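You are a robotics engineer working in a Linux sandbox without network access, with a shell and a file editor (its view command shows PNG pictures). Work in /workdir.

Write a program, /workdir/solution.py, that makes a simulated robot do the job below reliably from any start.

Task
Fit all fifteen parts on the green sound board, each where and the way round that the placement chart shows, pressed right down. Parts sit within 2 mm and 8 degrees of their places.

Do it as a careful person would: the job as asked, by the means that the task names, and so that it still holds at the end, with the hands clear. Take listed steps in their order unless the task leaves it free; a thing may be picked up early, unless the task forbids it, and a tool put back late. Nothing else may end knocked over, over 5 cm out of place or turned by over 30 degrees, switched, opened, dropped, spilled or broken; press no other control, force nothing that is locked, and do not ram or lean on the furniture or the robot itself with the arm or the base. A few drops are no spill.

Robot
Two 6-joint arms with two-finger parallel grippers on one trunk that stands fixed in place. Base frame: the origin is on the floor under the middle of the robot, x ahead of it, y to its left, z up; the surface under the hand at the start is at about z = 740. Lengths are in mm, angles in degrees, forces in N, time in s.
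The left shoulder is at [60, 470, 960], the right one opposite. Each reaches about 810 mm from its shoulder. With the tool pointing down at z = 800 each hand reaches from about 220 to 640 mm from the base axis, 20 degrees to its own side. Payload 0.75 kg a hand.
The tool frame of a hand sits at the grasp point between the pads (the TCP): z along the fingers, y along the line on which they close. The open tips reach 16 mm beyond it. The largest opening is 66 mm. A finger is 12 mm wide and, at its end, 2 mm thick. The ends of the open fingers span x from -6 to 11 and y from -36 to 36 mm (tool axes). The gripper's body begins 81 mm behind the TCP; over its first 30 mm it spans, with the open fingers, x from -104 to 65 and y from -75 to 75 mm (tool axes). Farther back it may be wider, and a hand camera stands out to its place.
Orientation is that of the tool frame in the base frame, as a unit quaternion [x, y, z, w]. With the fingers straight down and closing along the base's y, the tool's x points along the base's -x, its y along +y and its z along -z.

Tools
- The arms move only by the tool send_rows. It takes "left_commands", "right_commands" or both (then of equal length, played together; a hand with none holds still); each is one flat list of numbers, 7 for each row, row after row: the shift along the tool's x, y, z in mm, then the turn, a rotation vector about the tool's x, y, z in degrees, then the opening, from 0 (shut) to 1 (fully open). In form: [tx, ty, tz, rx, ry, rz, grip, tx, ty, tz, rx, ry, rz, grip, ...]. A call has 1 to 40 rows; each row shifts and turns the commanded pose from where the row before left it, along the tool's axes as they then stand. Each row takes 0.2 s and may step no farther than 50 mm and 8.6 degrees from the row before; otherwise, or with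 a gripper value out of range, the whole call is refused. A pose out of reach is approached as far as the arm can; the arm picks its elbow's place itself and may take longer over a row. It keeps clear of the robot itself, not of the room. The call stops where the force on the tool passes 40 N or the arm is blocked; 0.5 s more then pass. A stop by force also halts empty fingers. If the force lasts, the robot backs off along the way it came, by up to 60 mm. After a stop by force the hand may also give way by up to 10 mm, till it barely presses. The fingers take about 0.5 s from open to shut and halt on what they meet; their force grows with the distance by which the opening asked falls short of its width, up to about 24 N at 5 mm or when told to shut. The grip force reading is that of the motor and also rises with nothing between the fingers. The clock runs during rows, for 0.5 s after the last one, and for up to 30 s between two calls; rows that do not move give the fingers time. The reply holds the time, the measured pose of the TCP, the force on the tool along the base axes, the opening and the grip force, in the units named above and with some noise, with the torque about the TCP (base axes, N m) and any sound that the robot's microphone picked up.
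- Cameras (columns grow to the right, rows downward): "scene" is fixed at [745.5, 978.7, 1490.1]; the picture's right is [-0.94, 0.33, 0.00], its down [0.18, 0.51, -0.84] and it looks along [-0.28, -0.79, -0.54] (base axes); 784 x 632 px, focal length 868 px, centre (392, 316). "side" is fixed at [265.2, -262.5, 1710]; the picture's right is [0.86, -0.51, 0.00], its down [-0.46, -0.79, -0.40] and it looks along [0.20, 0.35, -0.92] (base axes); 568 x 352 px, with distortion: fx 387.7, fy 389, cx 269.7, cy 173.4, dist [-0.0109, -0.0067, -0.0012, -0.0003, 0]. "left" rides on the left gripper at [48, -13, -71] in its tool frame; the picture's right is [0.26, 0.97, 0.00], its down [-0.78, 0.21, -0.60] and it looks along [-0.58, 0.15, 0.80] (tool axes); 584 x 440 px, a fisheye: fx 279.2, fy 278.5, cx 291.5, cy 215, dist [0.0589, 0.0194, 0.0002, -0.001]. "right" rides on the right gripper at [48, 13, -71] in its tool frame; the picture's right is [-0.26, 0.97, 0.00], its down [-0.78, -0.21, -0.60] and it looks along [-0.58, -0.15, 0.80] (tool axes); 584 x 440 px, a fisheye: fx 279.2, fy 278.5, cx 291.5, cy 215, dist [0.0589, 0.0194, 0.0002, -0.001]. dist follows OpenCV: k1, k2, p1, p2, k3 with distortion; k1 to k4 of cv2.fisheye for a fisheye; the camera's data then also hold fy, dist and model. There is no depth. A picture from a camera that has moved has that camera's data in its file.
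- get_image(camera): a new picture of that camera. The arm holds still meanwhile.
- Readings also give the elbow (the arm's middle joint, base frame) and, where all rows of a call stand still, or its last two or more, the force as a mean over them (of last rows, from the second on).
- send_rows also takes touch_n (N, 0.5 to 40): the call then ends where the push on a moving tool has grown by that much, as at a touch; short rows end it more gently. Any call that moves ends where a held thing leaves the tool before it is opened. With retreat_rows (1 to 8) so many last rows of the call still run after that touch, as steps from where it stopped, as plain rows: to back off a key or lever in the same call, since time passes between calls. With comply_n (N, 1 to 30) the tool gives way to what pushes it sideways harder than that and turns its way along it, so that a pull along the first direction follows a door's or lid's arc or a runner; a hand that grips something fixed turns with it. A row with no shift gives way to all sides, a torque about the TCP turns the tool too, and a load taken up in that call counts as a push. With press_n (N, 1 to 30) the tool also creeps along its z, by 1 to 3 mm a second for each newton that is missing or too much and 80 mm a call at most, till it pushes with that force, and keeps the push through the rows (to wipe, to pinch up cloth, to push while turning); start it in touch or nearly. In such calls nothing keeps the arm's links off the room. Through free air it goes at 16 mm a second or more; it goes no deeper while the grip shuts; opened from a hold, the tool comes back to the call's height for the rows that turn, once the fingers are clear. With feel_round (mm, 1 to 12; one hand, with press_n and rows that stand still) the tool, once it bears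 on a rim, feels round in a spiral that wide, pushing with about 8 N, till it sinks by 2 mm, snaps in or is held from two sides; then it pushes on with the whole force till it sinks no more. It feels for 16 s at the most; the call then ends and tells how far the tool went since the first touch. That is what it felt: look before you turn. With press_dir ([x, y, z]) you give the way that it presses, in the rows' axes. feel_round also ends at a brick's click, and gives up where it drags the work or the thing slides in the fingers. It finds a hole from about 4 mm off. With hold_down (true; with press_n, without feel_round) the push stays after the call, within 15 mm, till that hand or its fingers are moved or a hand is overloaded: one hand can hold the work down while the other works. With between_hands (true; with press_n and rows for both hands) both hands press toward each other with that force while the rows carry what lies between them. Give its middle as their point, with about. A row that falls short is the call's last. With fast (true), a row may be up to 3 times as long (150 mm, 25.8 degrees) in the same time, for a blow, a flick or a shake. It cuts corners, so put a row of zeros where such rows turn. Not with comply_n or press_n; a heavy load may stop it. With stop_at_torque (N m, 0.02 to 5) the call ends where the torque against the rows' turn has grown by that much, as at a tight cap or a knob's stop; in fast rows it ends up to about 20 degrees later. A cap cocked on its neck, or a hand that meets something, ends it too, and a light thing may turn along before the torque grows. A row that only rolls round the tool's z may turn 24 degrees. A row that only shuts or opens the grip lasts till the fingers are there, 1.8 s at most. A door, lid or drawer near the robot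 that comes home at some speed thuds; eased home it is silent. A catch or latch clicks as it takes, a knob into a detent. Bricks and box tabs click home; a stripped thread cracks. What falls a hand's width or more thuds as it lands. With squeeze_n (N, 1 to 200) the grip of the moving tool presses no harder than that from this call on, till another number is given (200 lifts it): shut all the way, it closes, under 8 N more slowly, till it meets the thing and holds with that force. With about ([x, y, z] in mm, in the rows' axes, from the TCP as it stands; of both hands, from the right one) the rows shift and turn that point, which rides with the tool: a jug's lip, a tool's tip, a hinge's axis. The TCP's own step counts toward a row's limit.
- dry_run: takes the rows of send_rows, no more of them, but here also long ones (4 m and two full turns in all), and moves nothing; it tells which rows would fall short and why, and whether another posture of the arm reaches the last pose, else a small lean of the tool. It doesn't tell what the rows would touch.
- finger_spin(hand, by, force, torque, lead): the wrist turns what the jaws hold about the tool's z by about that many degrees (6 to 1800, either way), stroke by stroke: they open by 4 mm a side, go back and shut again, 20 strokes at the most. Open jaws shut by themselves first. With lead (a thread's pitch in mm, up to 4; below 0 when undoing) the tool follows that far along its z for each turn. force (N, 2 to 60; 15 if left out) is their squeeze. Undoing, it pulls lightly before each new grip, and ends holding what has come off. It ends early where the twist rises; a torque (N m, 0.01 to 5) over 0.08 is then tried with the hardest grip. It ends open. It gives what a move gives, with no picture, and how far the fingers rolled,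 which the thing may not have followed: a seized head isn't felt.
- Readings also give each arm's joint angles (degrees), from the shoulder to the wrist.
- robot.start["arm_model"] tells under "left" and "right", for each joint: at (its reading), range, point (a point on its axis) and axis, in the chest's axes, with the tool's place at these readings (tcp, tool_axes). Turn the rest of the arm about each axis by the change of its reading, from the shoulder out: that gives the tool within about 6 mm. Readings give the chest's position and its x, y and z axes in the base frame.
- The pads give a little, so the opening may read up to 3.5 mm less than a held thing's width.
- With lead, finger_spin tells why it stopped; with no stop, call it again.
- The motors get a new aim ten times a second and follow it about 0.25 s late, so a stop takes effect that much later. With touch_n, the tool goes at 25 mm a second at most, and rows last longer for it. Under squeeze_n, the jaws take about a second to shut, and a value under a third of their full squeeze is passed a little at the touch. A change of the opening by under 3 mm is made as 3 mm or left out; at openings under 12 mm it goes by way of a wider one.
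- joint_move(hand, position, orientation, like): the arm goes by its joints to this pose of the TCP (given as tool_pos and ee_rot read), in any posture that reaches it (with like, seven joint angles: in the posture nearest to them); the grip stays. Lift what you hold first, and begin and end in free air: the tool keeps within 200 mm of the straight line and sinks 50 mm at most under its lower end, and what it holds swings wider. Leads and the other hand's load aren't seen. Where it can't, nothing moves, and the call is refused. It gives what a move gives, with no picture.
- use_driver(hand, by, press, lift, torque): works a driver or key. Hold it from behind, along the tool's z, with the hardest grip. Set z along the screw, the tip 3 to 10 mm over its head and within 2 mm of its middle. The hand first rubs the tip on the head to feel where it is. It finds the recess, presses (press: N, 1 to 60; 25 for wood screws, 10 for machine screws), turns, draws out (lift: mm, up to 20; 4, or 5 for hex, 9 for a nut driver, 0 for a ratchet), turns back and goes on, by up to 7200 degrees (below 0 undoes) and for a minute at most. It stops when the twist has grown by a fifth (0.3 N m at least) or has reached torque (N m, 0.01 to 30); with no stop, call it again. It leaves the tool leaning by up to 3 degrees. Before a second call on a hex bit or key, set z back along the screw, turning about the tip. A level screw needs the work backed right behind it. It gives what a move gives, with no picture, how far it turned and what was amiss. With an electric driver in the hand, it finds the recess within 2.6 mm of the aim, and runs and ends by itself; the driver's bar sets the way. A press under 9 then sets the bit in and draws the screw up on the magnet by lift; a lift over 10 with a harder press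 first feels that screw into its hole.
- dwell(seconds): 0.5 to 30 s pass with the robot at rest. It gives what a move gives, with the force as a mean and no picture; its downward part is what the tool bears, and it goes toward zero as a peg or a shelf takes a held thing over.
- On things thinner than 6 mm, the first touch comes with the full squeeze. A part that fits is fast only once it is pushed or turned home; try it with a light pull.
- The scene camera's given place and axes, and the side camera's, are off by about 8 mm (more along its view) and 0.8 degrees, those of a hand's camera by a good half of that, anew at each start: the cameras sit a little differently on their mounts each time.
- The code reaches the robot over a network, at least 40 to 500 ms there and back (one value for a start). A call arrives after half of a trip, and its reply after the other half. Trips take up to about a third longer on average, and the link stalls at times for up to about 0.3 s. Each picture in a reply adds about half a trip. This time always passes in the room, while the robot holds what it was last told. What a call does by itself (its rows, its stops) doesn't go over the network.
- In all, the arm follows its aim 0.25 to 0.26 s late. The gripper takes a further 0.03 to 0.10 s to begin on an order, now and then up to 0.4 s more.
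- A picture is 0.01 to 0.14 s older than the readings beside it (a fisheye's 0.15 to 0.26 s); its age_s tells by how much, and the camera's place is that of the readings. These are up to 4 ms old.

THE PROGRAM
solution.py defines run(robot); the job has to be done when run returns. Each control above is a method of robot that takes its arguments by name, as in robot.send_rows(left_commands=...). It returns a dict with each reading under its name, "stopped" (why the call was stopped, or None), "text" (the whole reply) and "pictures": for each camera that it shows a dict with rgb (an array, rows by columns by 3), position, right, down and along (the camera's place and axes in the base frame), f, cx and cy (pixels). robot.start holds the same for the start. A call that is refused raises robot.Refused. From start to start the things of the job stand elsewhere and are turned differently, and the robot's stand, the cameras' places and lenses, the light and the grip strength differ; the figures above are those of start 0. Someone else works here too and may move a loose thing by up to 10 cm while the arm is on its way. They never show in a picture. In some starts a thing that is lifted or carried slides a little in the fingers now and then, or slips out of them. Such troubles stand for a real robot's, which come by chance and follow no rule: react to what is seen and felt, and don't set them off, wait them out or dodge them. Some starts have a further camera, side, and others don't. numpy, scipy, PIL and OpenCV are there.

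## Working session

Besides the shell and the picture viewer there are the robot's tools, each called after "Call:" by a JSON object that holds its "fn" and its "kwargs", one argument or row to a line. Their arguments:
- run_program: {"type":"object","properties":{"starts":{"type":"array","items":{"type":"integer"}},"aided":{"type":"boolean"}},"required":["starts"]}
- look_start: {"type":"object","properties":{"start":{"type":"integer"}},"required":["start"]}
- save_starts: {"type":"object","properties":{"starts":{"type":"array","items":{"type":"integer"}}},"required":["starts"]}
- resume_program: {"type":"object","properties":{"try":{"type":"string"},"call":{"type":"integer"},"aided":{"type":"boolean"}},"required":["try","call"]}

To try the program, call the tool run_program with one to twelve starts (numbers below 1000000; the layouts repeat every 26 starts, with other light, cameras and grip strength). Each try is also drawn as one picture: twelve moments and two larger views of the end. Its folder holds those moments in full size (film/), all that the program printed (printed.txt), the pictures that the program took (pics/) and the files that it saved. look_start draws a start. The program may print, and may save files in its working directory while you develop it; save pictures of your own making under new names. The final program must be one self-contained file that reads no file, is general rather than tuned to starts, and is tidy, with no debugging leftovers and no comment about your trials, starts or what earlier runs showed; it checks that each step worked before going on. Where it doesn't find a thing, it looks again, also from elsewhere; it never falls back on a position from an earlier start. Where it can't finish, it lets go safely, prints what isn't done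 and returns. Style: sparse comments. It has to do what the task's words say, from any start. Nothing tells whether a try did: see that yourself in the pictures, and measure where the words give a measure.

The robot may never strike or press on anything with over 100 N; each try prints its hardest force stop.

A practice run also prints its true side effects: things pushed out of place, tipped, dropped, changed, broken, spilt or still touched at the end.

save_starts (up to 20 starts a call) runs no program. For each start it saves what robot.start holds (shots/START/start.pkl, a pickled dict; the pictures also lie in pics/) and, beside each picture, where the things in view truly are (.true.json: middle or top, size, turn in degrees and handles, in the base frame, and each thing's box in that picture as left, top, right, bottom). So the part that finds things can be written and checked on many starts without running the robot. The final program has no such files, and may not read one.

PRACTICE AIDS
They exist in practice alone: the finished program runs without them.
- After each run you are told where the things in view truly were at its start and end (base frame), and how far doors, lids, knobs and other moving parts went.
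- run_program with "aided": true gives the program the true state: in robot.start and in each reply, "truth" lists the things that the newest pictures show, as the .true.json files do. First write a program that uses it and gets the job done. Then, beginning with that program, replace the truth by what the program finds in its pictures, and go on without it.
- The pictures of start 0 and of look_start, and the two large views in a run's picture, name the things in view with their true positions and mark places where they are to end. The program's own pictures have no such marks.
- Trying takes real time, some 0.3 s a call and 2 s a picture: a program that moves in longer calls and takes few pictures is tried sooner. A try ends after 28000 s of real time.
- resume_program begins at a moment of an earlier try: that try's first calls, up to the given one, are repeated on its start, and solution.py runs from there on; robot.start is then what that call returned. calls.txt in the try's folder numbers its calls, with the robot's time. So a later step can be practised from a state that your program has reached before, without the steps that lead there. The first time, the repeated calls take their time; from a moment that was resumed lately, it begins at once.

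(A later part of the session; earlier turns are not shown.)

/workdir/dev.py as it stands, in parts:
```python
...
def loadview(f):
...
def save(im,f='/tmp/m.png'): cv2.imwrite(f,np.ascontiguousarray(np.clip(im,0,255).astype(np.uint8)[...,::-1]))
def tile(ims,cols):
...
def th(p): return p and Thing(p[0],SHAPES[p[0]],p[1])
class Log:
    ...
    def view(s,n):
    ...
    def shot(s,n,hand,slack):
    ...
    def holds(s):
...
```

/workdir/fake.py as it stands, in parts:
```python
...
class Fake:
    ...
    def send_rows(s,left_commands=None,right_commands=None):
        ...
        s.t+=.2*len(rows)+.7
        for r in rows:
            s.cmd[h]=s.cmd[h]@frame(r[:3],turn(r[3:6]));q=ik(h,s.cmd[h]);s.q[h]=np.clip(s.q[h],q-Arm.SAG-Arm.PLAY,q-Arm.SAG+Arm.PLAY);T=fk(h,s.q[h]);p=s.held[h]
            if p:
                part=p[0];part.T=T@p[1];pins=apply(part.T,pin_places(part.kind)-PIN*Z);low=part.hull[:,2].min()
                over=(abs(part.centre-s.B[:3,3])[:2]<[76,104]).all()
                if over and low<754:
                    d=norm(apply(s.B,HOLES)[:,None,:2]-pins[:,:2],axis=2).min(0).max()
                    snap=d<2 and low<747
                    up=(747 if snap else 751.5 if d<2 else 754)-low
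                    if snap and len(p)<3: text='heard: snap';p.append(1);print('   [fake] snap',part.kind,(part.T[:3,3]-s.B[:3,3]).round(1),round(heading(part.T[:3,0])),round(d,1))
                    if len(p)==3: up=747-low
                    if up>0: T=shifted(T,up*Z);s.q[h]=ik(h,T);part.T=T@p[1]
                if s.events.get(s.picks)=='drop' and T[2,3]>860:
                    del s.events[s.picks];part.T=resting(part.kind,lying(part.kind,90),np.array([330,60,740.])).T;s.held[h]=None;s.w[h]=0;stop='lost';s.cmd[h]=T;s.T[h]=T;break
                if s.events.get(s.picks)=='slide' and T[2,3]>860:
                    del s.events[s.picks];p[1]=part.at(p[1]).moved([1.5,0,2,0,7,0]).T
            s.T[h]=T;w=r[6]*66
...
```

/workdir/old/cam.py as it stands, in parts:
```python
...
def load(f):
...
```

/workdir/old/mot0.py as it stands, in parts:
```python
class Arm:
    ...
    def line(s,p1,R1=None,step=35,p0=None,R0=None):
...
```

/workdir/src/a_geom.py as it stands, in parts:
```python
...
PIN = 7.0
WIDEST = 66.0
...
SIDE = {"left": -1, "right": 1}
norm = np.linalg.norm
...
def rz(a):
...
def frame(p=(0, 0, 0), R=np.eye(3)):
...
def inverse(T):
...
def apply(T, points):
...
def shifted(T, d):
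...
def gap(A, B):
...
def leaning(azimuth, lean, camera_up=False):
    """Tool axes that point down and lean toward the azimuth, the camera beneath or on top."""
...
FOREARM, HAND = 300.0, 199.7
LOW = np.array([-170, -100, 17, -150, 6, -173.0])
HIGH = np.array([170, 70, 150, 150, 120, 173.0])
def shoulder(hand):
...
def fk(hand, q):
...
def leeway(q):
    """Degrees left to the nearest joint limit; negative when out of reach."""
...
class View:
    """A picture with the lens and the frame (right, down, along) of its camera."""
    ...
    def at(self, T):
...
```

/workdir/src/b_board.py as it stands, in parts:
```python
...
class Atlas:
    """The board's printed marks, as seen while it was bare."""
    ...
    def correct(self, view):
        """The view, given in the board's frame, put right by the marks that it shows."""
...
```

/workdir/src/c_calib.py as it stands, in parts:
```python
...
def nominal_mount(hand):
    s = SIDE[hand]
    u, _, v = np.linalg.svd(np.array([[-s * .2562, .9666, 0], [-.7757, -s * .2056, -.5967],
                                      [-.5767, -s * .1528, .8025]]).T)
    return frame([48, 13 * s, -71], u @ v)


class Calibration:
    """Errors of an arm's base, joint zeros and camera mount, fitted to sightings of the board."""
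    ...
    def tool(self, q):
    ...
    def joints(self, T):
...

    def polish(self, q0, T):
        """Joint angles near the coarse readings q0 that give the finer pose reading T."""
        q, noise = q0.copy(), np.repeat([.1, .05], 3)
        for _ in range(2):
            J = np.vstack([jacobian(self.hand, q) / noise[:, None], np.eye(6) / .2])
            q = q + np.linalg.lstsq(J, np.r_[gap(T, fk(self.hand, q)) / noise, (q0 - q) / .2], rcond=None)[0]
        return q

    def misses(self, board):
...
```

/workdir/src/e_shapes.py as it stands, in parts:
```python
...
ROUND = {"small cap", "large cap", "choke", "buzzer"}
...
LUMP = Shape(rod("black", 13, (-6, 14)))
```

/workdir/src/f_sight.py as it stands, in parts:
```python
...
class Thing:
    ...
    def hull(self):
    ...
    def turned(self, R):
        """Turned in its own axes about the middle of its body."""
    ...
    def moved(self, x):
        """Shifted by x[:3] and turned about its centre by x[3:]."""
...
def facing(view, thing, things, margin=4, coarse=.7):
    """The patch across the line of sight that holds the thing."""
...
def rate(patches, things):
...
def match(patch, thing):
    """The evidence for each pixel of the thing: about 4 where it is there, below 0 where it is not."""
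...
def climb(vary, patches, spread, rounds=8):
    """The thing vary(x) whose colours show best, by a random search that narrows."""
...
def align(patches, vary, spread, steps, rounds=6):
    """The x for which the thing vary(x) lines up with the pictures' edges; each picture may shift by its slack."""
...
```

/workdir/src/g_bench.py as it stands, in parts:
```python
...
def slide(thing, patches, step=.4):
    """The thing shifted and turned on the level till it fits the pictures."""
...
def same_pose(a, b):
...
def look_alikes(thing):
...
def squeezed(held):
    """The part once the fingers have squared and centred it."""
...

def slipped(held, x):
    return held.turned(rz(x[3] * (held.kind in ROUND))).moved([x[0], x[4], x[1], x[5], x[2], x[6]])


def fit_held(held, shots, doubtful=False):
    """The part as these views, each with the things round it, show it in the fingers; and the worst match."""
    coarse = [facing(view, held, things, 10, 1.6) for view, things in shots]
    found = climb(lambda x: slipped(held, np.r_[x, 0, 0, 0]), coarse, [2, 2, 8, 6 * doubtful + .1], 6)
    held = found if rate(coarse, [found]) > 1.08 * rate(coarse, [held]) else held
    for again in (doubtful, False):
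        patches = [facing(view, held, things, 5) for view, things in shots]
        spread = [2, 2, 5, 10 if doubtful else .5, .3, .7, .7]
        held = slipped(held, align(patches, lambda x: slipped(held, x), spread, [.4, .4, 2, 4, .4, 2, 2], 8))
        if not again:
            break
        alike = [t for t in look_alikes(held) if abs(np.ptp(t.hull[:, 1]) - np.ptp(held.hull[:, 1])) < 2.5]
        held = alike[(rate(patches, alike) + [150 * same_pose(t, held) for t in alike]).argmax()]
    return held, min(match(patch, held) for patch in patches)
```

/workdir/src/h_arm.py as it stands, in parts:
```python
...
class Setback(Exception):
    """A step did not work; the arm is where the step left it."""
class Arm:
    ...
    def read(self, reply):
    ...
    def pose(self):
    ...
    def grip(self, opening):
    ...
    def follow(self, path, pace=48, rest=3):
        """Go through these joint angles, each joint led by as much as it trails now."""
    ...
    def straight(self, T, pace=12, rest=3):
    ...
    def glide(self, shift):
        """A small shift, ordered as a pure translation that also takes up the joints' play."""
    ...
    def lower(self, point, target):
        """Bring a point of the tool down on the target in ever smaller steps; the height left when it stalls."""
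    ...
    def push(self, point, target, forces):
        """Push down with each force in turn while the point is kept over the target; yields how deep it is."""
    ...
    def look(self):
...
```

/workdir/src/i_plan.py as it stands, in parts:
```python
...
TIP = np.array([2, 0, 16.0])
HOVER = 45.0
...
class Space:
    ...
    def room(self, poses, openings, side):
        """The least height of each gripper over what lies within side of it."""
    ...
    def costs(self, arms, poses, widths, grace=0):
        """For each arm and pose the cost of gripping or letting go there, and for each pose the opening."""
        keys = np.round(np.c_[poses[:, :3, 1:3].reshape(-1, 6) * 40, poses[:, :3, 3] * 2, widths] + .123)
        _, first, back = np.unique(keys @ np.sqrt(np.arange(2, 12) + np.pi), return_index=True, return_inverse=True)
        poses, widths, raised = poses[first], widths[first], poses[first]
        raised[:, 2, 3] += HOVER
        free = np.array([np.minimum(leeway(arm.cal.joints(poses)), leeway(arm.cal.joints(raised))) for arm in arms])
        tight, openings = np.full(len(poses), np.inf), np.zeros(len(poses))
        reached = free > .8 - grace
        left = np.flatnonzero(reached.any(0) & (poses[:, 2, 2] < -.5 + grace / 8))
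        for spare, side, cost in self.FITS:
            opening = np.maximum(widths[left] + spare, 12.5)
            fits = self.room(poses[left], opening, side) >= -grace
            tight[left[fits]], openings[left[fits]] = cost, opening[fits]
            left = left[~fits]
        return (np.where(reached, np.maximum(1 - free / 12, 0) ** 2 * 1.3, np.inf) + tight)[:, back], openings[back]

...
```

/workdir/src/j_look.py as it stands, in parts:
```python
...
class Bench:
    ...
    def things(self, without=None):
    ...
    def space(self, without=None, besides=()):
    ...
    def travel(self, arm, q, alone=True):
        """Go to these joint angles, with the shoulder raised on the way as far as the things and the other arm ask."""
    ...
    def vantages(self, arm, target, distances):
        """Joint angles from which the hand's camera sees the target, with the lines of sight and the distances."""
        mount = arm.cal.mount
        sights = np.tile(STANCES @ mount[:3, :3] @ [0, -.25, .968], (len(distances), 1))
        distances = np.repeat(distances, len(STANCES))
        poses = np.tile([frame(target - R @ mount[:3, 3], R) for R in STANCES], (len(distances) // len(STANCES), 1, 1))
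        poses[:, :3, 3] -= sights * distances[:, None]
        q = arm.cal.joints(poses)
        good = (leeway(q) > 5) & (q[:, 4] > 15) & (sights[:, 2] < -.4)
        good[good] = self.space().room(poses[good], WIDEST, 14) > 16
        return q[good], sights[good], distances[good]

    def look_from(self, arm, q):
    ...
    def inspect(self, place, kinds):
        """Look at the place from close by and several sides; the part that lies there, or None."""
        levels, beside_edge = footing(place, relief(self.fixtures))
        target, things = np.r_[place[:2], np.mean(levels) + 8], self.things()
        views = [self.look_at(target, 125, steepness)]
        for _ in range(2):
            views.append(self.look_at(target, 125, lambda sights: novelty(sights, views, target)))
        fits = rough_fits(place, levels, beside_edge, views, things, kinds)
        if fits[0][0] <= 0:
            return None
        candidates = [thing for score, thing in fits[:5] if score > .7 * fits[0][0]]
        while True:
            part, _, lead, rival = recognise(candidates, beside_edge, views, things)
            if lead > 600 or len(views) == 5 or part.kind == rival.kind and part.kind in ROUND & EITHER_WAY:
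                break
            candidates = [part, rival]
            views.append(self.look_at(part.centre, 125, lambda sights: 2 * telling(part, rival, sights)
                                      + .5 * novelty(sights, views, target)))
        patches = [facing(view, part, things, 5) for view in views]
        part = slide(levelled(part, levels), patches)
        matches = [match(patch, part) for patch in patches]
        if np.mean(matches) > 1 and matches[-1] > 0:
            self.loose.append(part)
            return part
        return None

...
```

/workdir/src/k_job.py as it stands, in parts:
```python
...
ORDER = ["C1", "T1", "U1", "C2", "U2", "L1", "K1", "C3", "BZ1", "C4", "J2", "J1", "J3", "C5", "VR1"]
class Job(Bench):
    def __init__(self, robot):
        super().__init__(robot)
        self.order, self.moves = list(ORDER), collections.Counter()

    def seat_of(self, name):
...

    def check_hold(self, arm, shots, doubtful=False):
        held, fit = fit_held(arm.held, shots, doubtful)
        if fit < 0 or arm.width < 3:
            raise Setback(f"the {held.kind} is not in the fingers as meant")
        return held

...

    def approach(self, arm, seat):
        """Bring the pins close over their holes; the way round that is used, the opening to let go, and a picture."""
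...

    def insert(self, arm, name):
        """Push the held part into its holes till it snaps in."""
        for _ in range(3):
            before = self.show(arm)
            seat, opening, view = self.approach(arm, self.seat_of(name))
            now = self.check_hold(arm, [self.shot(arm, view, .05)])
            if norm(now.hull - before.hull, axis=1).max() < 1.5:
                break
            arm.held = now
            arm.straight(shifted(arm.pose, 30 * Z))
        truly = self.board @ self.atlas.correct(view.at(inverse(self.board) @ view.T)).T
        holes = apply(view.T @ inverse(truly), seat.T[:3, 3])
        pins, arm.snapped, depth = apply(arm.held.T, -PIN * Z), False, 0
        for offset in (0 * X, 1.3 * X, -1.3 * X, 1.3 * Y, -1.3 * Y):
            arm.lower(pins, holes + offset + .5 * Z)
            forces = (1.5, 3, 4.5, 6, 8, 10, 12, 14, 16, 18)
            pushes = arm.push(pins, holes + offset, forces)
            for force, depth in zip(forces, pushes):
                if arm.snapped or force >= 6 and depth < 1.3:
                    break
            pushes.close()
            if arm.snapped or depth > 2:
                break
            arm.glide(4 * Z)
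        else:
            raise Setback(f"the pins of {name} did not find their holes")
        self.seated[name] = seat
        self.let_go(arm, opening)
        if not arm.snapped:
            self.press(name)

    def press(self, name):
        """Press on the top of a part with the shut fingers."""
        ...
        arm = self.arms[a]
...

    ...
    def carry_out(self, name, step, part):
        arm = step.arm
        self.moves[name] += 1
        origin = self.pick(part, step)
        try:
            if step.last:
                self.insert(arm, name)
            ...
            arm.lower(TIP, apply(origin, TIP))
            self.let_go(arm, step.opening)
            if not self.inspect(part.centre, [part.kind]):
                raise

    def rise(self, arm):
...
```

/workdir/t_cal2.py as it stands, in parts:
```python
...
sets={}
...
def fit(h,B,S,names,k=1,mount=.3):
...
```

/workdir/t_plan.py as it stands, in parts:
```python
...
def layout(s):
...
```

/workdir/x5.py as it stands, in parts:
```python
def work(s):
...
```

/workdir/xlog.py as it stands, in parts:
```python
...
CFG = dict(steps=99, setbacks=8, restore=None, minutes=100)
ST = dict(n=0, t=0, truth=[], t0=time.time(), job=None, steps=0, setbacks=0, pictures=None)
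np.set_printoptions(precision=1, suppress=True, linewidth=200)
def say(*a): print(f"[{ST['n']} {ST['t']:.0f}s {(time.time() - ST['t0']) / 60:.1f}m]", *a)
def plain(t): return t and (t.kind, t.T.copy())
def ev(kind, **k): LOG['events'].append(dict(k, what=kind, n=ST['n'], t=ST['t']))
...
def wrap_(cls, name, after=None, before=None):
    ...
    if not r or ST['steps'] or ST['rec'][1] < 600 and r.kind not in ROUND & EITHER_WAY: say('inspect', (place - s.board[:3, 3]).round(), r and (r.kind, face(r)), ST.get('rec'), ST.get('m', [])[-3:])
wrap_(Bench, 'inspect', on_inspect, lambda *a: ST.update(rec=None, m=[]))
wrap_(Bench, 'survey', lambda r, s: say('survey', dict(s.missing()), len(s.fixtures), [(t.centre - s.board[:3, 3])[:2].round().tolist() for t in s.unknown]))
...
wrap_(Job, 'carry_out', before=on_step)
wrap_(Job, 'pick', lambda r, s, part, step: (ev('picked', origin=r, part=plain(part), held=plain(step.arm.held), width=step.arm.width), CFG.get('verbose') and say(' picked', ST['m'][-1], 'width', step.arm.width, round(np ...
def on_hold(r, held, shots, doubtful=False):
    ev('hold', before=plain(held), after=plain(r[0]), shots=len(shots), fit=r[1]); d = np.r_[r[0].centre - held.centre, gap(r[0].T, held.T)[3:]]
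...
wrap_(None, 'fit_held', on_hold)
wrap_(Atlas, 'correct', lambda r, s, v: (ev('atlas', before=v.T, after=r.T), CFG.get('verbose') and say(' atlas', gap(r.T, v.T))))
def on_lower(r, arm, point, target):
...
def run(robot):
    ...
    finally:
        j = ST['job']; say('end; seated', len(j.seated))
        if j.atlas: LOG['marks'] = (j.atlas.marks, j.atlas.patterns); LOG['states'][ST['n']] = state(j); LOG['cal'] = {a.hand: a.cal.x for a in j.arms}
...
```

```bash
cd /workdir && export OMP_NUM_THREADS=1 && cat > /tmp/a.py <<'E'
__name__='x';exec(open('/workdir/t_cal2.py').read())
for name in ('2r','22r','6r','2l'):
    h,B,S=sets[name];C=Calibration(h);C.sightings=[(g[1][0],g[1][1]) for g in S];C.fit(B);print(name,len(C.sightings),C.x.round(1))
    C.sightings=[(g[1][0],g[1][1]) for g in S];m=C.misses(B);C.sightings=[(g[0][0],g[0][1]) for g in S];m0=C.misses(B)
    for g,a,b in sorted(zip(S,m,m0),key=lambda r:-norm(r[1][:3]))[:6]:
        v=g[1][1];print('  ',g[1][0].round(),g[1][2],round(norm(v[:3,3])),round(np.degrees(np.arcsin(v[2,3]/norm(v[:3,3])))),a,'first',b[:3])
E
python /tmp/a.py
```

```text
2r 16 [-14.7  10.8   1.2  -0.3  -0.4   0.7   0.    0.6  -0.1  -2.8  -5.    2.2   1.3   0.1  -3.6   0.1  -0.2   0. ]
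   [ 37.  66.  19.  12.  95. -54.] 30 202 54 [ 5.49  7.06  1.32  0.49  0.18 -0.55] first [ 3.49  5.5  -1.58]
   [ 37.  66.  20.  15.  84. 140.] 29 190 84 [ 3.62  5.53  0.73  0.35  0.36 -0.41] first [-16.18 -10.25 -25.09]
   [ 41.  26.  93.  11.  23. 167.] 28 253 69 [ 0.95 -1.85 -0.22 -0.34 -0.13 -0.17] first [23.03 19.15 32.84]
   [33. 34. 95. 85. 25. 78.] 28 215 62 [ 0.6   1.3   0.96  0.29 -0.28 -0.04] first [0.55 1.28 0.89]
   [22. 45. 67. 59. 64. 83.] 30 249 62 [ 0.98  1.09  0.41  0.38 -0.15 -0.13] first [0.87 0.92 0.49]
   [  46.   37.   85.  -27.   26. -141.] 25 191 71 [ 0.64 -0.94  0.26 -0.11 -0.1  -0.09] first [ 0.82 -0.98  0.43]
22r 20 [-16.2  -9.7   0.1  -0.   -0.4   0.6   0.    0.6  -0.3  -1.4  -3.4   2.9   2.9   0.3  -4.7  -0.2  -0.4   0. ]
   [ 27.  56.  28.   2.  99. 160.] 28 248 68 [ 1.87  1.46  0.22  0.04 -0.06 -0.15] first [1.68 1.39 0.04]
   [  22.   60.   32.    7.   99. -145.] 26 189 58 [ 1.64  1.08  0.06  0.14 -0.08 -0.14] first [1.65 1.05 0.07]
   [  33.   13.  118.  -52.   18. -116.] 25 234 72 [ 0.65 -0.4   0.36 -0.06 -0.08 -0.05] first [ 0.63 -0.38  0.34]
   [  36.    9.  131. -117.   22.  -49.] 27 251 61 [-0.63  0.49  0.01  0.2   0.19  0.11] first [-0.74  0.4  -0.06]
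   [ 28.  47.  46.   1. 101.  -4.] 29 249 77 [ 0.46  0.38 -0.01 -0.03  0.05 -0.02] first [ 0.49  0.44 -0.05]
   [ 14.  20. 125. 115.  29.  41.] 28 206 61 [ 0.3  -0.23  0.39  0.03 -0.08 -0.04] first [ 0.25 -0.22  0.66]
6r 22 [-3.5 -8.1  1.1  0.2 -0.1 -0.7 -0.   0.4 -0.3  2.1 -2.  -0.1 -0.9  3.   1.3  0.7  0.2 -0. ]
   [ 35.  61.  20.   7.  97. 111.] 28 236 78 [ 1.06  0.46 -0.2  -0.12  0.03  0.11] first [ 0.77  0.38 -0.04]
   [ 62.  65.  28. -51. 103. -77.] 23 248 60 [ 0.72  0.36  0.08  0.08 -0.04  0.17] first [0.61 0.44 0.17]
   [  39.   48.   56.   -6.   68. -156.] 24 172 77 [-0.38 -0.33 -0.43 -0.1  -0.03 -0.  ] first [-0.39 -0.38 -0.43]
   [ 36.  49.  56.   2.  69. 154.] 26 168 77 [-0.41 -0.4  -0.24  0.05 -0.05 -0.01] first [-0.43 -0.35 -0.24]
   [  32.   67.   21.    7.   97. -104.] 24 167 58 [ 0.4   0.37 -0.12  0.08 -0.04  0.14] first [ 0.22  0.31 -0.19]
   [ 21.  19. 113.  79.  32.  72.] 23 253 61 [ 0.22  0.05  0.43  0.11 -0.04 -0.06] first [ 0.13 -0.1   0.54]
2l 22 [ 3.5  4.1  2.5  0.1 -0.1 -1.   0.   0.3  0.1 -4.   0.8  1.2 -0.3  1.2 -2.8 -0.4  0.4 -0. ]
   [ 56.  62.  29. -13.  77.  58.] 28 208 49 [ 0.5  -0.56  0.02  0.06 -0.11 -0.11] first [ 0.51 -0.5  -0.03]
   [ 53.  27.  99. -71.  18. -91.] 30 254 61 [ 0.15 -0.41  0.6   0.03  0.03  0.08] first [ 0.16 -0.33  0.52]
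   [ 42.  63.  24.  10.  84. -33.] 30 206 57 [ 0.4  -0.57 -0.12  0.01  0.02 -0.23] first [ 0.4  -0.57 -0.12]
   [25. 45. 67. 61. 55. 86.] 30 250 60 [-0.42  0.57 -0.   -0.01 -0.05  0.04] first [-0.46  0.53  0.01]
   [36. 29. 97. 76. 17. 93.] 29 251 61 [-0.04 -0.09  0.67  0.06 -0.04  0.09] first [-0.11 -0.08  0.65]
   [ 43.  61.  26.  10.  72. 161.] 28 209 85 [ 0.46 -0.44 -0.21 -0.11 -0.05 -0.16] first [ 0.45 -0.39 -0.19]
```

```bash
cd /workdir && export OMP_NUM_THREADS=1 && cat > /tmp/a.py <<'E'
exec(open('/workdir/dev.py').read())
A=[]
for s in range(28):
    d=pickle.load(open(f'/workdir/shots/{s}/start.pkl','rb'))
    for h in SIDE:
        q=np.array(d[h+'_joint angles'])[[0,1,3,4,5,6]];F=fk(h,q);T=frame(d[h+'_tool_pos'],Rotation.from_quat(d[h+'_ee_rot']).as_matrix());C=View(d['pictures'][h]).T@inverse(nominal_mount(h))
        A.append(np.r_[gap(T,F),gap(C,F),gap(C,T)])
        if s in (2,22,9,6): print(s,h,A[-1][:6],A[-1][6:12],A[-1][12:])
A=np.array(A);print(A.mean(0));print(A.std(0))
L=pickle.load(open('/workdir/runs/025_start2/log.pkl','rb'));G=Log('025_start2');M={m[0]:m for m in L['moves']}
ns=[n for n in G.V if G.V[n]['hand']=='right' and n>131]
for a,b in zip(ns[::2],ns[1::2]):
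    d=norm(G.V[a]['T'][:3,3]-G.V[b]['T'][:3,3])
    if d>1.5: print(a,G.V[a-3 if a-3 in G.V else a-2 if a-2 in G.V else a-4]['q'].round(),G.V[a]['q'].round(),G.V[b]['q'].round(),d)
E
python /tmp/a.py
```

```text
2 left [ 0.18 -0.49  0.09 -0.12 -0.12  0.09] [-0.07 -1.05  0.52 -0.12 -0.12 -0.08] [-0.24 -0.56  0.43  0.   -0.   -0.17]
2 right [-0.24 -0.05  0.15 -0.04 -0.03  0.03] [-0.58 -1.2   0.09 -0.04 -0.03 -0.1 ] [-0.35 -1.15 -0.07  0.   -0.   -0.13]
6 left [ 0.42  0.29  0.27  0.01 -0.15  0.07] [ 0.7  -0.16  0.29 -0.01 -0.06  0.04] [ 0.28 -0.45  0.02 -0.02  0.09 -0.03]
6 right [ 0.14 -0.5   0.24 -0.01 -0.08 -0.08] [ 0.39 -1.29  0.08 -0.02 -0.01 -0.05] [ 0.25 -0.78 -0.17 -0.01  0.07  0.02]
9 left [ 0.41 -0.24 -0.15 -0.06 -0.07  0.08] [ 0.84 -0.47  0.1  -0.05 -0.11  0.03] [ 0.43 -0.23  0.25  0.01 -0.05 -0.05]
9 right [ 0.2   0.14 -0.51 -0.08 -0.05  0.02] [ 0.49 -0.94 -0.38 -0.05 -0.03  0.01] [ 0.29 -1.09  0.13  0.03  0.02 -0.01]
22 left [-0.34  0.03  0.52 -0.04 -0.03 -0.03] [-1.16  0.68  0.58 -0.04 -0.08  0.01] [-0.82  0.65  0.06 -0.   -0.06  0.05]
22 right [ 0.05 -0.18  0.16  0.02 -0.08 -0.07] [-0.48  0.09  0.13  0.01 -0.12  0.  ] [-0.53  0.28 -0.03 -0.   -0.04  0.07]
[ 0.12  0.04  0.01 -0.01 -0.07  0.02  0.2   0.01  0.05  0.   -0.04  0.    0.08 -0.03  0.05  0.01  0.02 -0.02]
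[0.25 0.24 0.25 0.06 0.06 0.07 0.57 0.73 0.34 0.06 0.07 0.09 0.56 0.66 0.23 0.08 0.07 0.07]
158 [ 35.  40.  82.  40.  31. 125.] [ 36.  39.  65.  18.  54. 148.] [ 36.  39.  64.  18.  55. 148.] 3.1679890480114166
166 [ 39.  56.  44.  12.  66. 155.] [ 37.  66.  20.  15.  84. 140.] [ 37.  66.  20.  15.  84. 140.] 1.9747915144988168
170 [ 37.  66.  20.  15.  84. 140.] [ 41.  26.  94.  11.  23. 167.] [ 41.  26.  93.  11.  23. 167.] 3.4670985460228296
178 [ 37.  66.  19.  12.  95. -54.] [ 33.  48.  56.  21.  71. -65.] [ 33.  48.  56.  21.  71. -64.] 2.244858361784211
```

```bash
cd /workdir && export OMP_NUM_THREADS=1 && cat > /tmp/a.py <<'E'
exec(open('/workdir/dev.py').read())
for s in (2,22,6):
  G=Log(f'025_start{s}');M={m[0]:m for m in G.L['moves']}
  for h in SIDE:
    ns=[n for n in G.V if G.V[n]['hand']==h];R=[];D=[];P=[]
    for n in ns:
        read=loadview(G.files[n]).T@inverse(nominal_mount(h));R.append(read[:3,:3]);D.append(read[:3,3]-M[n-1][3]);P.append(read[:3,3])
    R,D=np.array(R),np.array(D);ok=norm(D-np.median(D,0),axis=1)<2
    A=np.concatenate([np.tile(np.eye(3),(len(R),1,1)),R],2);x=np.linalg.lstsq(A[ok].reshape(-1,6),D[ok].ravel(),rcond=None)[0];r=D-A@x
    print(s,h,x,'rms',r[ok].std(0),'big',[(n,norm(e).round(1).item()) for n,e in zip(ns,r) if norm(e)>1])
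G=Log('025_start2');M={m[0]:m for m in G.L['moves']}
for n in range(163,182):
    if n in M: print(n,M[n][2],M[n][3],M[n][4])
E
python /tmp/a.py
```

```text
2 left [-0.2  -0.89  0.3  -0.01  0.23  0.04] rms [0.16 0.14 0.16] big []
2 right [-0.28 -0.8  -0.02  0.05 -0.37  0.01] rms [0.15 0.16 0.15] big [(174, 2.2)]
22 left [-0.68  0.37  0.35  0.02  0.27  0.09] rms [0.13 0.13 0.19] big []
22 right [-0.62  0.57 -0.03  0.06 -0.22  0.01] rms [0.13 0.14 0.16] big []
6 left [ 0.34 -0.68  0.    0.12  0.2  -0.1 ] rms [0.11 0.13 0.14] big []
6 right [ 0.23 -0.58  0.01  0.09 -0.27  0.08] rms [0.14 0.13 0.14] big []
163 343.0 [522.0, -44.8, 835.2] [-7.4, -6.8, 0.2]
165 346.3 [532.4, -46.1, 862.1] [9.9, 7.9, -1.9]
167 348.9 [531.5, -46.5, 860.5] [10.0, 7.0, -1.8]
169 353.2 [481.0, -90.5, 893.1] [-1.6, -1.6, -2.5]
171 355.4 [482.6, -89.1, 895.6] [-1.6, -2.7, -2.0]
173 363.8 [515.5, -77.2, 860.6] [5.6, 3.8, 0.8]
175 366.3 [514.6, -77.9, 858.6] [5.2, 3.5, 0.0]
177 370.8 [506.7, -100.2, 859.7] [-8.4, -5.0, -0.4]
179 372.4 [508.0, -99.4, 861.7] [-10.0, -5.8, 0.7]
181 379.2 [477.4, -69.5, 903.6] [1.4, 0.7, 2.8]
```

```bash
cd /workdir && export OMP_NUM_THREADS=1 && cat > /tmp/a.py <<'E'
__name__='x';exec(open('/workdir/t_cal2.py').read())
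for name in sets:
    h,B,S=sets[name];C=Calibration(h);C.sightings=[(g[1][0],g[1][1]) for g in S if g[1][0][2]>38];C.fit(B);o=[]
    for g in sorted(S,key=lambda g:g[1][0][2]):
        q,seen=g[1][:2]
        if q[2]>45: break
        true=B@seen@inverse(C.mount);bel=C.tool(q);w=lambda T:T[:3,3]-T[:3,2]*HAND;u=w(bel)-apply(C.base,shoulder(h));u/=norm(u)
        o.append(f'{q[2]:.0f}/{q[4]:.0f}:{(w(bel)-w(true))@u:.1f}')
    print(name,'z5',C.zeros[4].round(1),' '.join(o))
G=Log('025_start2');save(tile([cv2.resize(G.view(n).rgb,(438,330)) for n in (164,166,168,170,172,174)],3))
E
python /tmp/a.py
```

```text
2l z5 0.8 24/84:1.6 26/72:0.5 29/77:0.8 29/73:0.5 42/62:-0.4 43/77:0.3
2r z5 -5.0 19/95:8.1 20/84:6.6 27/80:1.2 35/87:0.2 44/66:0.3
22l z5 -2.0 32/38:-0.1 32/37:0.2 33/37:0.1 33/38:0.4 33/37:-0.2 33/37:0.2 33/37:-0.4 33/37:-0.3 33/37:0.1 33/37:0.1 33/37:0.0 33/37:-0.4 33/37:-0.1 33/37:0.1 33/37:-0.2 33/36:0.2 33/37:0.1 34/37:0.1 34/37:-0.2 34/36:-0.3 35/36:-0.1 39/36:0.0
22r z5 -3.4 28/99:1.9 32/99:1.2
9l z5 -2.5 31/55:0.5 33/50:0.7 37/56:-0.0 38/50:1.0 44/35:-0.3
9r z5 -0.3 23/84:-0.2 26/99:-0.7 29/85:-0.2 31/84:-0.0 34/78:-0.5 39/82:-0.4
6l z5 1.4 28/63:-0.6 35/53:-0.3 36/46:0.1 40/55:0.2 43/43:-0.2 43/49:-0.4
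6r z5 -2.0 20/97:2.3 21/97:1.0 28/103:0.0 44/84:0.3
```

View /tmp/m.png

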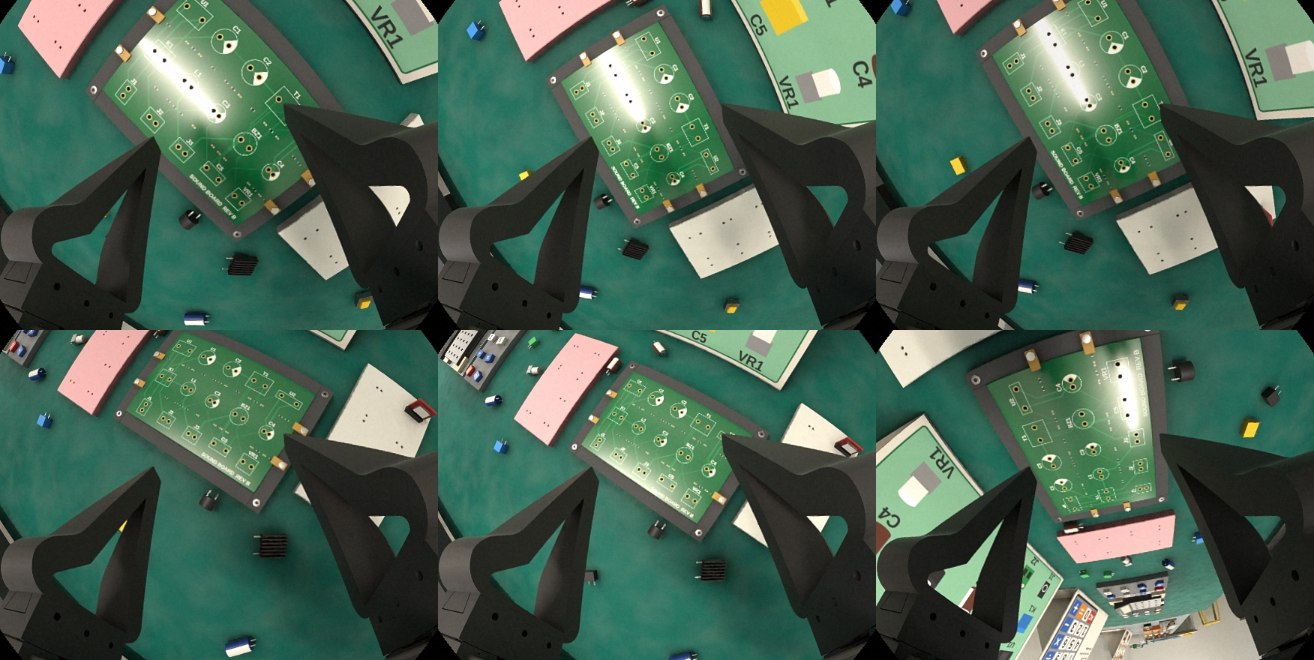

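```bash
cd /workdir && python - <<'E'
import json,glob,os,numpy as np
fs=sorted(glob.glob('runs/025_start2/pics/*right.json'),key=lambda f:int(os.path.basename(f).split('_')[0]))
import pickle
L=pickle.load(open('runs/025_start2/log.pkl','rb'));ns=[d['n'] for d in L['views'] if d['hand']=='right']
for n,f in zip(ns,fs[1:]):
    if 160<n<180: d=json.load(open(f));print(n,os.path.basename(f),d.get('age_s'),d['position'])
print(max(json.load(open(f)).get('age_s',0) for f in glob.glob('runs/02[45]_*/pics/*t.json')))
print(open('runs/025_start2/calls.txt').read().split('\n')[160:180])
E
```

```text
162 193_right.json 0.203 [550.1, -32.8, 916.0]
164 195_right.json 0.172 [550.2, -32.6, 916.1]
166 197_right.json 0.172 [556.6, -27.4, 942.9]
168 200_right.json 0.177 [555.9, -27.7, 941.1]
170 202_right.json 0.202 [488.1, -105.3, 978.1]
172 204_right.json 0.191 [489.4, -104.3, 981.2]
174 206_right.json 0.198 [511.3, -138.4, 921.1]
176 208_right.json 0.173 [511.2, -138.5, 920.9]
178 211_right.json 0.197 [500.5, -171.0, 910.3]
0.259
['161 340.7 s send_rows', '162 340.9 s get_image', '163 343.0 s send_rows', '164 343.3 s get_image', '165 346.3 s send_rows', '166 346.6 s get_image', '167 348.9 s send_rows', '168 349.2 s get_image', '169 353.2 s send_rows', '170 353.5 s get_image', '171 355.4 s send_rows', '172 355.7 s get_image', '173 363.8 s send_rows', '174 364.1 s get_image', '175 366.3 s send_rows', '176 366.5 s get_image', '177 370.8 s send_rows', '178 371.0 s get_image', '179 372.4 s send_rows', '180 372.6 s get_image']
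```

```bash
cd /workdir && export OMP_NUM_THREADS=1
python - <<'E'
p='src/a_geom.py';s=open(p).read()
s=s.replace("[-170, -100, 17, -150, 6, -173.0]","[-170, -100, 26, -150, 6, -173.0]");open(p,'w').write(s)
p='src/c_calib.py';s=open(p).read()
s=s.replace("[48, 13 * s, -71]","[48, 12.75 * s, -71]")
s=s.replace('''    def polish(''','''    def leeway(self, q):
        return np.minimum(leeway(q), leeway(q + self.zeros * np.eye(6)[4]))

    def polish(''');open(p,'w').write(s)
p='src/i_plan.py';s=open(p).read()
s=s.replace("free = np.array([np.minimum(leeway(arm.cal.joints(poses)), leeway(arm.cal.joints(raised))) for arm in arms])",
"free = np.array([np.minimum(*[arm.cal.leeway(arm.cal.joints(T)) for T in (poses, raised)]) for arm in arms])");open(p,'w').write(s)
p='src/j_look.py';s=open(p).read()
s=s.replace("good = (leeway(q) > 5) & (q[:, 4] > 15) & (sights[:, 2] < -.4)","good = (arm.cal.leeway(q) > 5) & (q[:, 2] > 35) & (q[:, 4] + arm.cal.zeros[4] > 15) & (sights[:, 2] < -.4)")
s=s.replace("if np.mean(matches) > 1 and matches[-1] > 0:","if max(matches) > 1.5 and matches[-1] > -1:")
open(p,'w').write(s)
p='src/g_bench.py';s=open(p).read()
s=s[:s.index('def slipped(')]+'''def slipped(held, x):
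    return held.turned(rz(x[3] * (held.kind in ROUND))).moved([x[0], x[4], x[1], x[5], x[2], x[6]])


def fit_held(held, shots):
    """The part as these views, each with the things round it, show it in the fingers."""
    coarse = [facing(view, held, things, 12, 1.6) for view, things in shots]
    found = climb(lambda x: slipped(held, np.r_[x, 0, 0, 0]), coarse, [2.5, 2.5, 10, 8], 7)
    held = found if rate(coarse, [found]) > rate(coarse, [held]) + .1 * abs(rate(coarse, [held])) else held
    for last in (False, True):
        patches = [facing(view, held, things, 5) for view, things in shots]
        spread = [2, 2, 5, 10, .3, .7, .7]
        held = slipped(held, align(patches, lambda x: slipped(held, x), spread, [.4, .4, 2, 4, .4, 2, 2], 8))
        if not last:
            alike = [t for t in look_alikes(held) if abs(np.ptp(t.hull[:, 1]) - np.ptp(held.hull[:, 1])) < 2.5]
            held = alike[(rate(patches, alike) + [150 * same_pose(t, held) for t in alike]).argmax()]
    return held


def sidestep(held, view, things):
    """How far the hand's own camera shows the part to be off, across its line of sight."""
    across = np.linalg.svd((held.centre - view.T[:3, 3])[None])[2][1:]
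    coarse = [facing(view, held, things, 10, 1.6)]
    found = climb(lambda x: held.at(shifted(held.T, x @ across)), coarse, [2.5, 2.5], 5)
    found = found if norm(found.centre - held.centre) > 2.5 else held
    x = align([facing(view, found, things, 5)], lambda x: found.at(shifted(found.T, x @ across)), [2, 2], [.3, .3], 8)
    return found.centre - held.centre + x @ across
'''
open(p,'w').write(s)
p='src/k_job.py';s=open(p).read()
s=s.replace("self.order, self.moves = list(ORDER), collections.Counter()","self.order, self.moves, self.unseen = list(ORDER), collections.Counter(), None")
s=s[:s.index('    def check_hold(')]+'''    def confirm(self, part, step):
        """Look at the part from over its grasp; whether it lies as thought."""
        arm = step.arm
        view = self.look_from(arm, arm.cal.joints(shifted(part.T @ step.grasp, HOVER * Z)))
        view.slack = .1
        patch = facing(view, part, self.things(part), 7)
        found = slide(part, [patch])
        limit, least = (2.2, .5) if part is self.unseen else (5, -1)
        if norm(found.centre - part.centre) < limit and match(patch, found) > least:
            part.T = found.T
            return True
        self.loose.remove(part)
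        self.unknown.append(Thing("unknown", LUMP, frame(part.centre)))
        found = self.inspect(part.centre, [part.kind])
        self.unknown.pop()
        if not found:
            raise Setback(f"the {part.kind} is no longer where it was")
        return False

    def pick(self, part, step):
        """Take the part and lift it; gives the pose of the tool at the grip."""
        arm, goal = step.arm, part.T @ step.grasp
        arm.opening = step.opening
        arm.straight(shifted(goal, 12 * Z))
        if arm.lower(TIP, apply(goal, TIP)) > 2.5:
            raise Setback(f"the fingers did not get down round the {part.kind}")
        arm.grip(0)
        origin = arm.pose
        held = squeezed(part.at(inverse(origin) @ part.T))
        if not -5 < arm.width - np.ptp(held.hull[:, 1]) < 6 or arm.width < 3:
            arm.grip(step.opening)
            raise Setback(f"the fingers missed the {part.kind}")
        self.loose.remove(part)
        arm.held = held
        arm.straight(shifted(origin, HOVER * Z))
        return origin

    def let_go(self, arm, opening):
        arm.held = None
        arm.grip(opening)
        arm.straight(shifted(arm.pose, HOVER * Z))

    def steady(self, arm, view):
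        """Whether the hand's own picture shows the part about where it is thought to be in the fingers."""
        if arm.width < 3:
            raise Setback(f"the {arm.held.kind} slipped out")
        off = sidestep(arm.held, *self.shot(arm, view, .02))
        arm.held = arm.held.at(shifted(arm.held.T, off))
        return norm(off) < 2.2

    def show(self, arm):
        """Measure how the part sits in the fingers with the other hand's camera."""
        other, s = self.other(arm), SIDE[arm.hand]
        q = arm.cal.joints(frame([350, -40 * s, 900], leaning(90 * s, 70, True)))
        rolls = np.array([-100, 0, 100]) + np.clip(arm.q[5], -60, 60)
        rolls = rolls[np.argsort(abs(rolls - arm.q[5]))[:2]]
        self.travel(arm, np.r_[q[:5], rolls[1]])
        other.opening = WIDEST
        self.travel(other, other.cal.joints(frame([337, 31 * s, 914], leaning(-80 * s, 60, True))), False)
        shots = [self.shot(arm, other.look(), .6)]
        arm.follow([np.r_[q[:5], rolls[0]]], rest=4)
        shots.append(self.shot(arm, other.look(), .6))
        self.travel(other, other.REST, False)
        arm.held = fit_held(arm.held, shots)

    def set_down(self, arm, goal, opening):
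        """Rest the held part at this pose."""
        for last in (False, True):
            self.travel(arm, arm.cal.joints(shifted(goal @ inverse(arm.held.T), HOVER * Z)))
            if self.steady(arm, arm.look()) or last:
                break
            self.show(arm)
        held, tool = arm.held, goal @ inverse(arm.held.T)
        tool[2, 3] += max(-self.space().room(tool[None], opening, 1)[0] - .8, 0)
        arm.straight(shifted(tool, 12 * Z))
        if arm.lower(held.centre, apply(tool, held.centre)) > 5:
            raise Setback(f"something is in the way of the {held.kind}")
        self.unseen = held.at(shifted(goal, (apply(arm.pose, held.centre) - held.at(goal).centre) * [1, 1, 0]))
        self.loose.append(self.unseen)
        self.let_go(arm, opening)

'''+s[s.index('    def approach('):]
s=s[:s.index('    def insert(')]+'''    def insert(self, arm, name):
        """Push the held part into its holes till it snaps in."""
        for offsets in ((0 * X, X, -X), (0 * X, Y, -Y), (0 * X, X + Y, -X - Y, X - Y, Y - X)):
            self.show(arm)
            seat, opening, view = self.approach(arm, self.seat_of(name))
            if self.steady(arm, view) or len(offsets) > 3:
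                truly = self.board @ self.atlas.correct(view.at(inverse(self.board) @ view.T)).T
                holes = apply(view.T @ inverse(truly), seat.T[:3, 3])
                if any(self.try_holes(arm, holes + 1.4 * offset) for offset in offsets):
                    self.seated[name] = seat
                    self.let_go(arm, opening)
                    return arm.snapped or self.press(name)
            arm.straight(shifted(arm.pose, 30 * Z))
        raise Setback(f"the pins of {name} did not find their holes")

    def try_holes(self, arm, place):
        """Set the pins on the place and push as long as they sink; whether they went in."""
        pins, forces = apply(arm.held.T, -PIN * Z), (1.5, 3, 4.5, 6, 8, 10, 12, 14, 16, 18)
        arm.snapped = False
        arm.lower(pins, place + .5 * Z)
        pushes = arm.push(pins, place, forces)
        for force, depth in zip(forces, pushes):
            if arm.snapped or force >= 6 and depth < min(.35 * force - 1.5, 2.5):
                break
        pushes.close()
        if arm.snapped or depth > 2.5:
            return True
        arm.glide(4 * Z)
        return False

'''+s[s.index('    def press('):]
s=s.replace('''        self.moves[name] += 1
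        origin = self.pick(part, step)''','''        self.moves[name] += 1
        if not self.confirm(part, step):
            return
        origin = self.pick(part, step)''')
s=s.replace('''            self.let_go(arm, step.opening)
            if not self.inspect(part.centre, [part.kind]):
                raise
''','''            self.let_go(arm, step.opening)
            self.loose.append(part)
            self.unseen = part
''')
open(p,'w').write(s)
p='xlog.py';s=open(p).read()
s=s[:s.index('def on_hold(')]+'''def on_hold(r, held, shots):
    ev('hold', before=plain(held), after=plain(r), shots=len(shots)); d = np.r_[r.centre - held.centre, gap(r.T, held.T)[3:]]
    if CFG.get('verbose') or abs(d[:3]).max() > 2 or abs(d[3:]).max() > 6: say(' show', d)
wrap_(None, 'fit_held', on_hold)
wrap_(None, 'sidestep', lambda r, held, *a: (ev('hold', before=plain(held), after=plain(held.at(shifted(held.T, r))), shots=1), (CFG.get('verbose') or norm(r) > 1.3) and say(' own', r)))
wrap_(Job, 'confirm', lambda r, s, part, step: (ev('confirm', ok=r, before=ST['was'], after=plain(part)), (CFG.get('verbose') or not r) and say(' confirm', r, gap(part.T, ST['was'][1]), ST['m'][0])), lambda s, part, step: ST.update(was=plain(part), m=[]))
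'''+s[s.index("wrap_(Atlas, 'correct'"):]
s=s.replace("say(' picked', ST['m'][-1], 'width'","say(' picked', 'width'").replace("ST.update(rec=None, m=[])","ST.update(rec=None)")
open(p,'w').write(s)
E
cat > /tmp/a.py <<'E'
exec(open('/workdir/dev.py').read())
G=Log('024_start2')
for e,ns,hand in G.holds():
    if e['shots']==3:
        t=time.time();h=fit_held(th(e['before']),[G.shot(n,hand,.6) for n in ns[:2]]);t1=time.time();nxt=[n for n in G.V if n>ns[-1]][0]
        print(ns,gap(h.T,e['before'][1]),[sidestep(h,*G.shot(n,hand,.02)) for n in (ns[2],nxt)],round(t1-t,1),round(time.time()-t1,1))
E
python /tmp/a.py; python -c "
import pickle;print(list(pickle.load(open('runs/024_start2/log.pkl','rb'))['states']))"
```

```text
[165, 167, 168] [ 1.36 -0.26  1.7  -1.7   1.53  0.41] [array([-0.31,  0.9 , -0.03]), array([-0.35,  0.82, -0.06])] 4.5 1.0
[205, 207, 208] [ 0.15 -0.16 -0.16 -0.17  0.97 -0.19] [array([-0.03,  0.62,  0.07]), array([-0.08,  0.53,  0.03])] 3.8 0.9
[246, 248, 249] [ 0.61 -0.51  0.46 -1.26  0.52  0.27] [array([-0.84,  1.16, -0.27]), array([-0.71,  1.47, -0.16])] 3.7 1.1
[289, 291, 292] [-0.12  0.65  0.04 -1.86  1.88  2.63] [array([-0.  , -0.28, -0.04]), array([-1.44, -0.06, -0.78])] 3.9 0.9
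[301, 303, 304] [ 1.7  -1.3  -1.62  2.25  1.26 -1.34] [array([  6.04, -13.34,   1.32]), array([8.08, 7.33, 5.59])] 3.3 1.0
[153, 190, 231, 274, 319, 346]
```

```bash
cd /workdir && export OMP_NUM_THREADS=1 && python - <<'E'
p='xlog.py';s=open(p).read()
s=s.replace('''def say(*a): print(f"[{ST['n']} {ST['t']:.0f}s {(time.time() - ST['t0']) / 60:.1f}m]", *a)''','''_print = print
def say(*a):
    with open('log.txt', 'a') as f: _print(f"[{ST['n']} {(time.time() - ST['t0']) / 60:.0f}m]", *a, file=f)
def print(*a): say('!!', *a)''')
s=s.replace("say('end; seated', len(j.seated))","say('end; seated', len(j.seated)); _print('seated', len(j.seated), 'steps', ST['steps'], 'setbacks', ST['setbacks'], f\"{(time.time() - ST['t0']) / 60:.0f} min\")")
open(p,'w').write(s)
p='fake.py';s=open(p).read()
s=s.replace("snap=d<2 and low<747","snap=d<3 and low<750").replace("751.5 if d<2","751 if d<3")
open(p,'w').write(s)
E
cat > /tmp/b.py <<'E'
import sys;sys.argv=['x'];__name__='x';exec(open('/workdir/fake.py').read())
robot=Fake(2,{2:'slide',4:'drop'});j=Job(robot);j.board=robot.B;j.fixtures=robot.fixed[:3];j.loose=[p.at(p.T) for p in robot.parts];j.clutter=layout(2)[3]
j.atlas=Atlas.__new__(Atlas);j.atlas.marks,j.atlas.patterns=pickle.load(open('/workdir/runs/024_start2/log.pkl','rb'))['marks']
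j.find_board=lambda:0;j.regret=lambda n:0;sv=j.survey;j.survey=lambda:setattr(j,'survey',sv);j.order=['C1','T1','J2']
j.work();print(j.seated.keys())
E
timeout 500 python /tmp/b.py 2>&1 | tail -30 | cut -c1-160; python build.py "dict(steps=7,setbacks=3,verbose=1,minutes=32)"
```

```text
carry_out ('C1', 'left', np.float64(4.0), False) 3s sim 41 calls 21 pics 2
carry_out ('C1', 'right', np.float64(2.0), False) 2s sim 86 calls 42 pics 4
   [fake] snap large cap [38.2 38.5 -3.2] 0 2.5
carry_out ('C1', 'left', np.float64(0.0), True) 9s sim 150 calls 69 pics 8
the right arm stopped: lost
inspect (array([328.,  60., 746.]), ('transformer', np.float64(0.8))) 12s sim 222 calls 93 pics 20
survey ({}, 0) 24s sim 222 calls 93 pics 20
carry_out ('T1', 'left', np.float64(2.4), False) 2s sim 261 calls 113 pics 22
   [fake] snap transformer [ 39.2 -33.5  -2.9] 1 2.1
carry_out ('T1', 'right', np.float64(0.4), True) 5s sim 340 calls 151 pics 26
carry_out ('J2', 'left', np.float64(6.5), False) 2s sim 379 calls 172 pics 28
carry_out ('J2', 'right', np.float64(4.5), False) 2s sim 423 calls 193 pics 30
carry_out ('J2', 'right', np.float64(2.4), False) 2s sim 461 calls 213 pics 32
   [fake] snap terminal [-47.6  35.2  -1.7] -1 1.7
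carry_out ('J2', 'left', np.float64(0.2), True) 7s sim 540 calls 251 pics 36
survey ({}, 0) 15s sim 575 calls 261 pics 44
survey ({}, 3) 15s sim 608 calls 271 pics 52
check_board False 8s sim 629 calls 276 pics 56
carry_out ('J2', 'left', np.float64(6.7), False) 2s sim 671 calls 297 pics 58
carry_out ('J2', 'right', np.float64(4.5), False) 2s sim 714 calls 318 pics 60
carry_out ('J2', 'right', np.float64(2.4), False) 2s sim 752 calls 338 pics 62
   [fake] snap terminal [-47.5  35.2  -1.6] -1 1.7
carry_out ('J2', 'left', np.float64(0.2), True) 6s sim 831 calls 375 pics 66
inspect (array([238., -78., 746.]), None) 4s sim 880 calls 388 pics 77
inspect (array([256., -90., 746.]), None) 4s sim 893 calls 391 pics 80
survey ({'terminal': 1}, 5) 23s sim 893 calls 391 pics 80
survey ({'terminal': 1}, 0) 14s sim 927 calls 401 pics 88
check_board False 8s sim 948 calls 406 pics 92
check_board True 7s sim 973 calls 411 pics 96
dict_keys(['C1', 'T1'])
```

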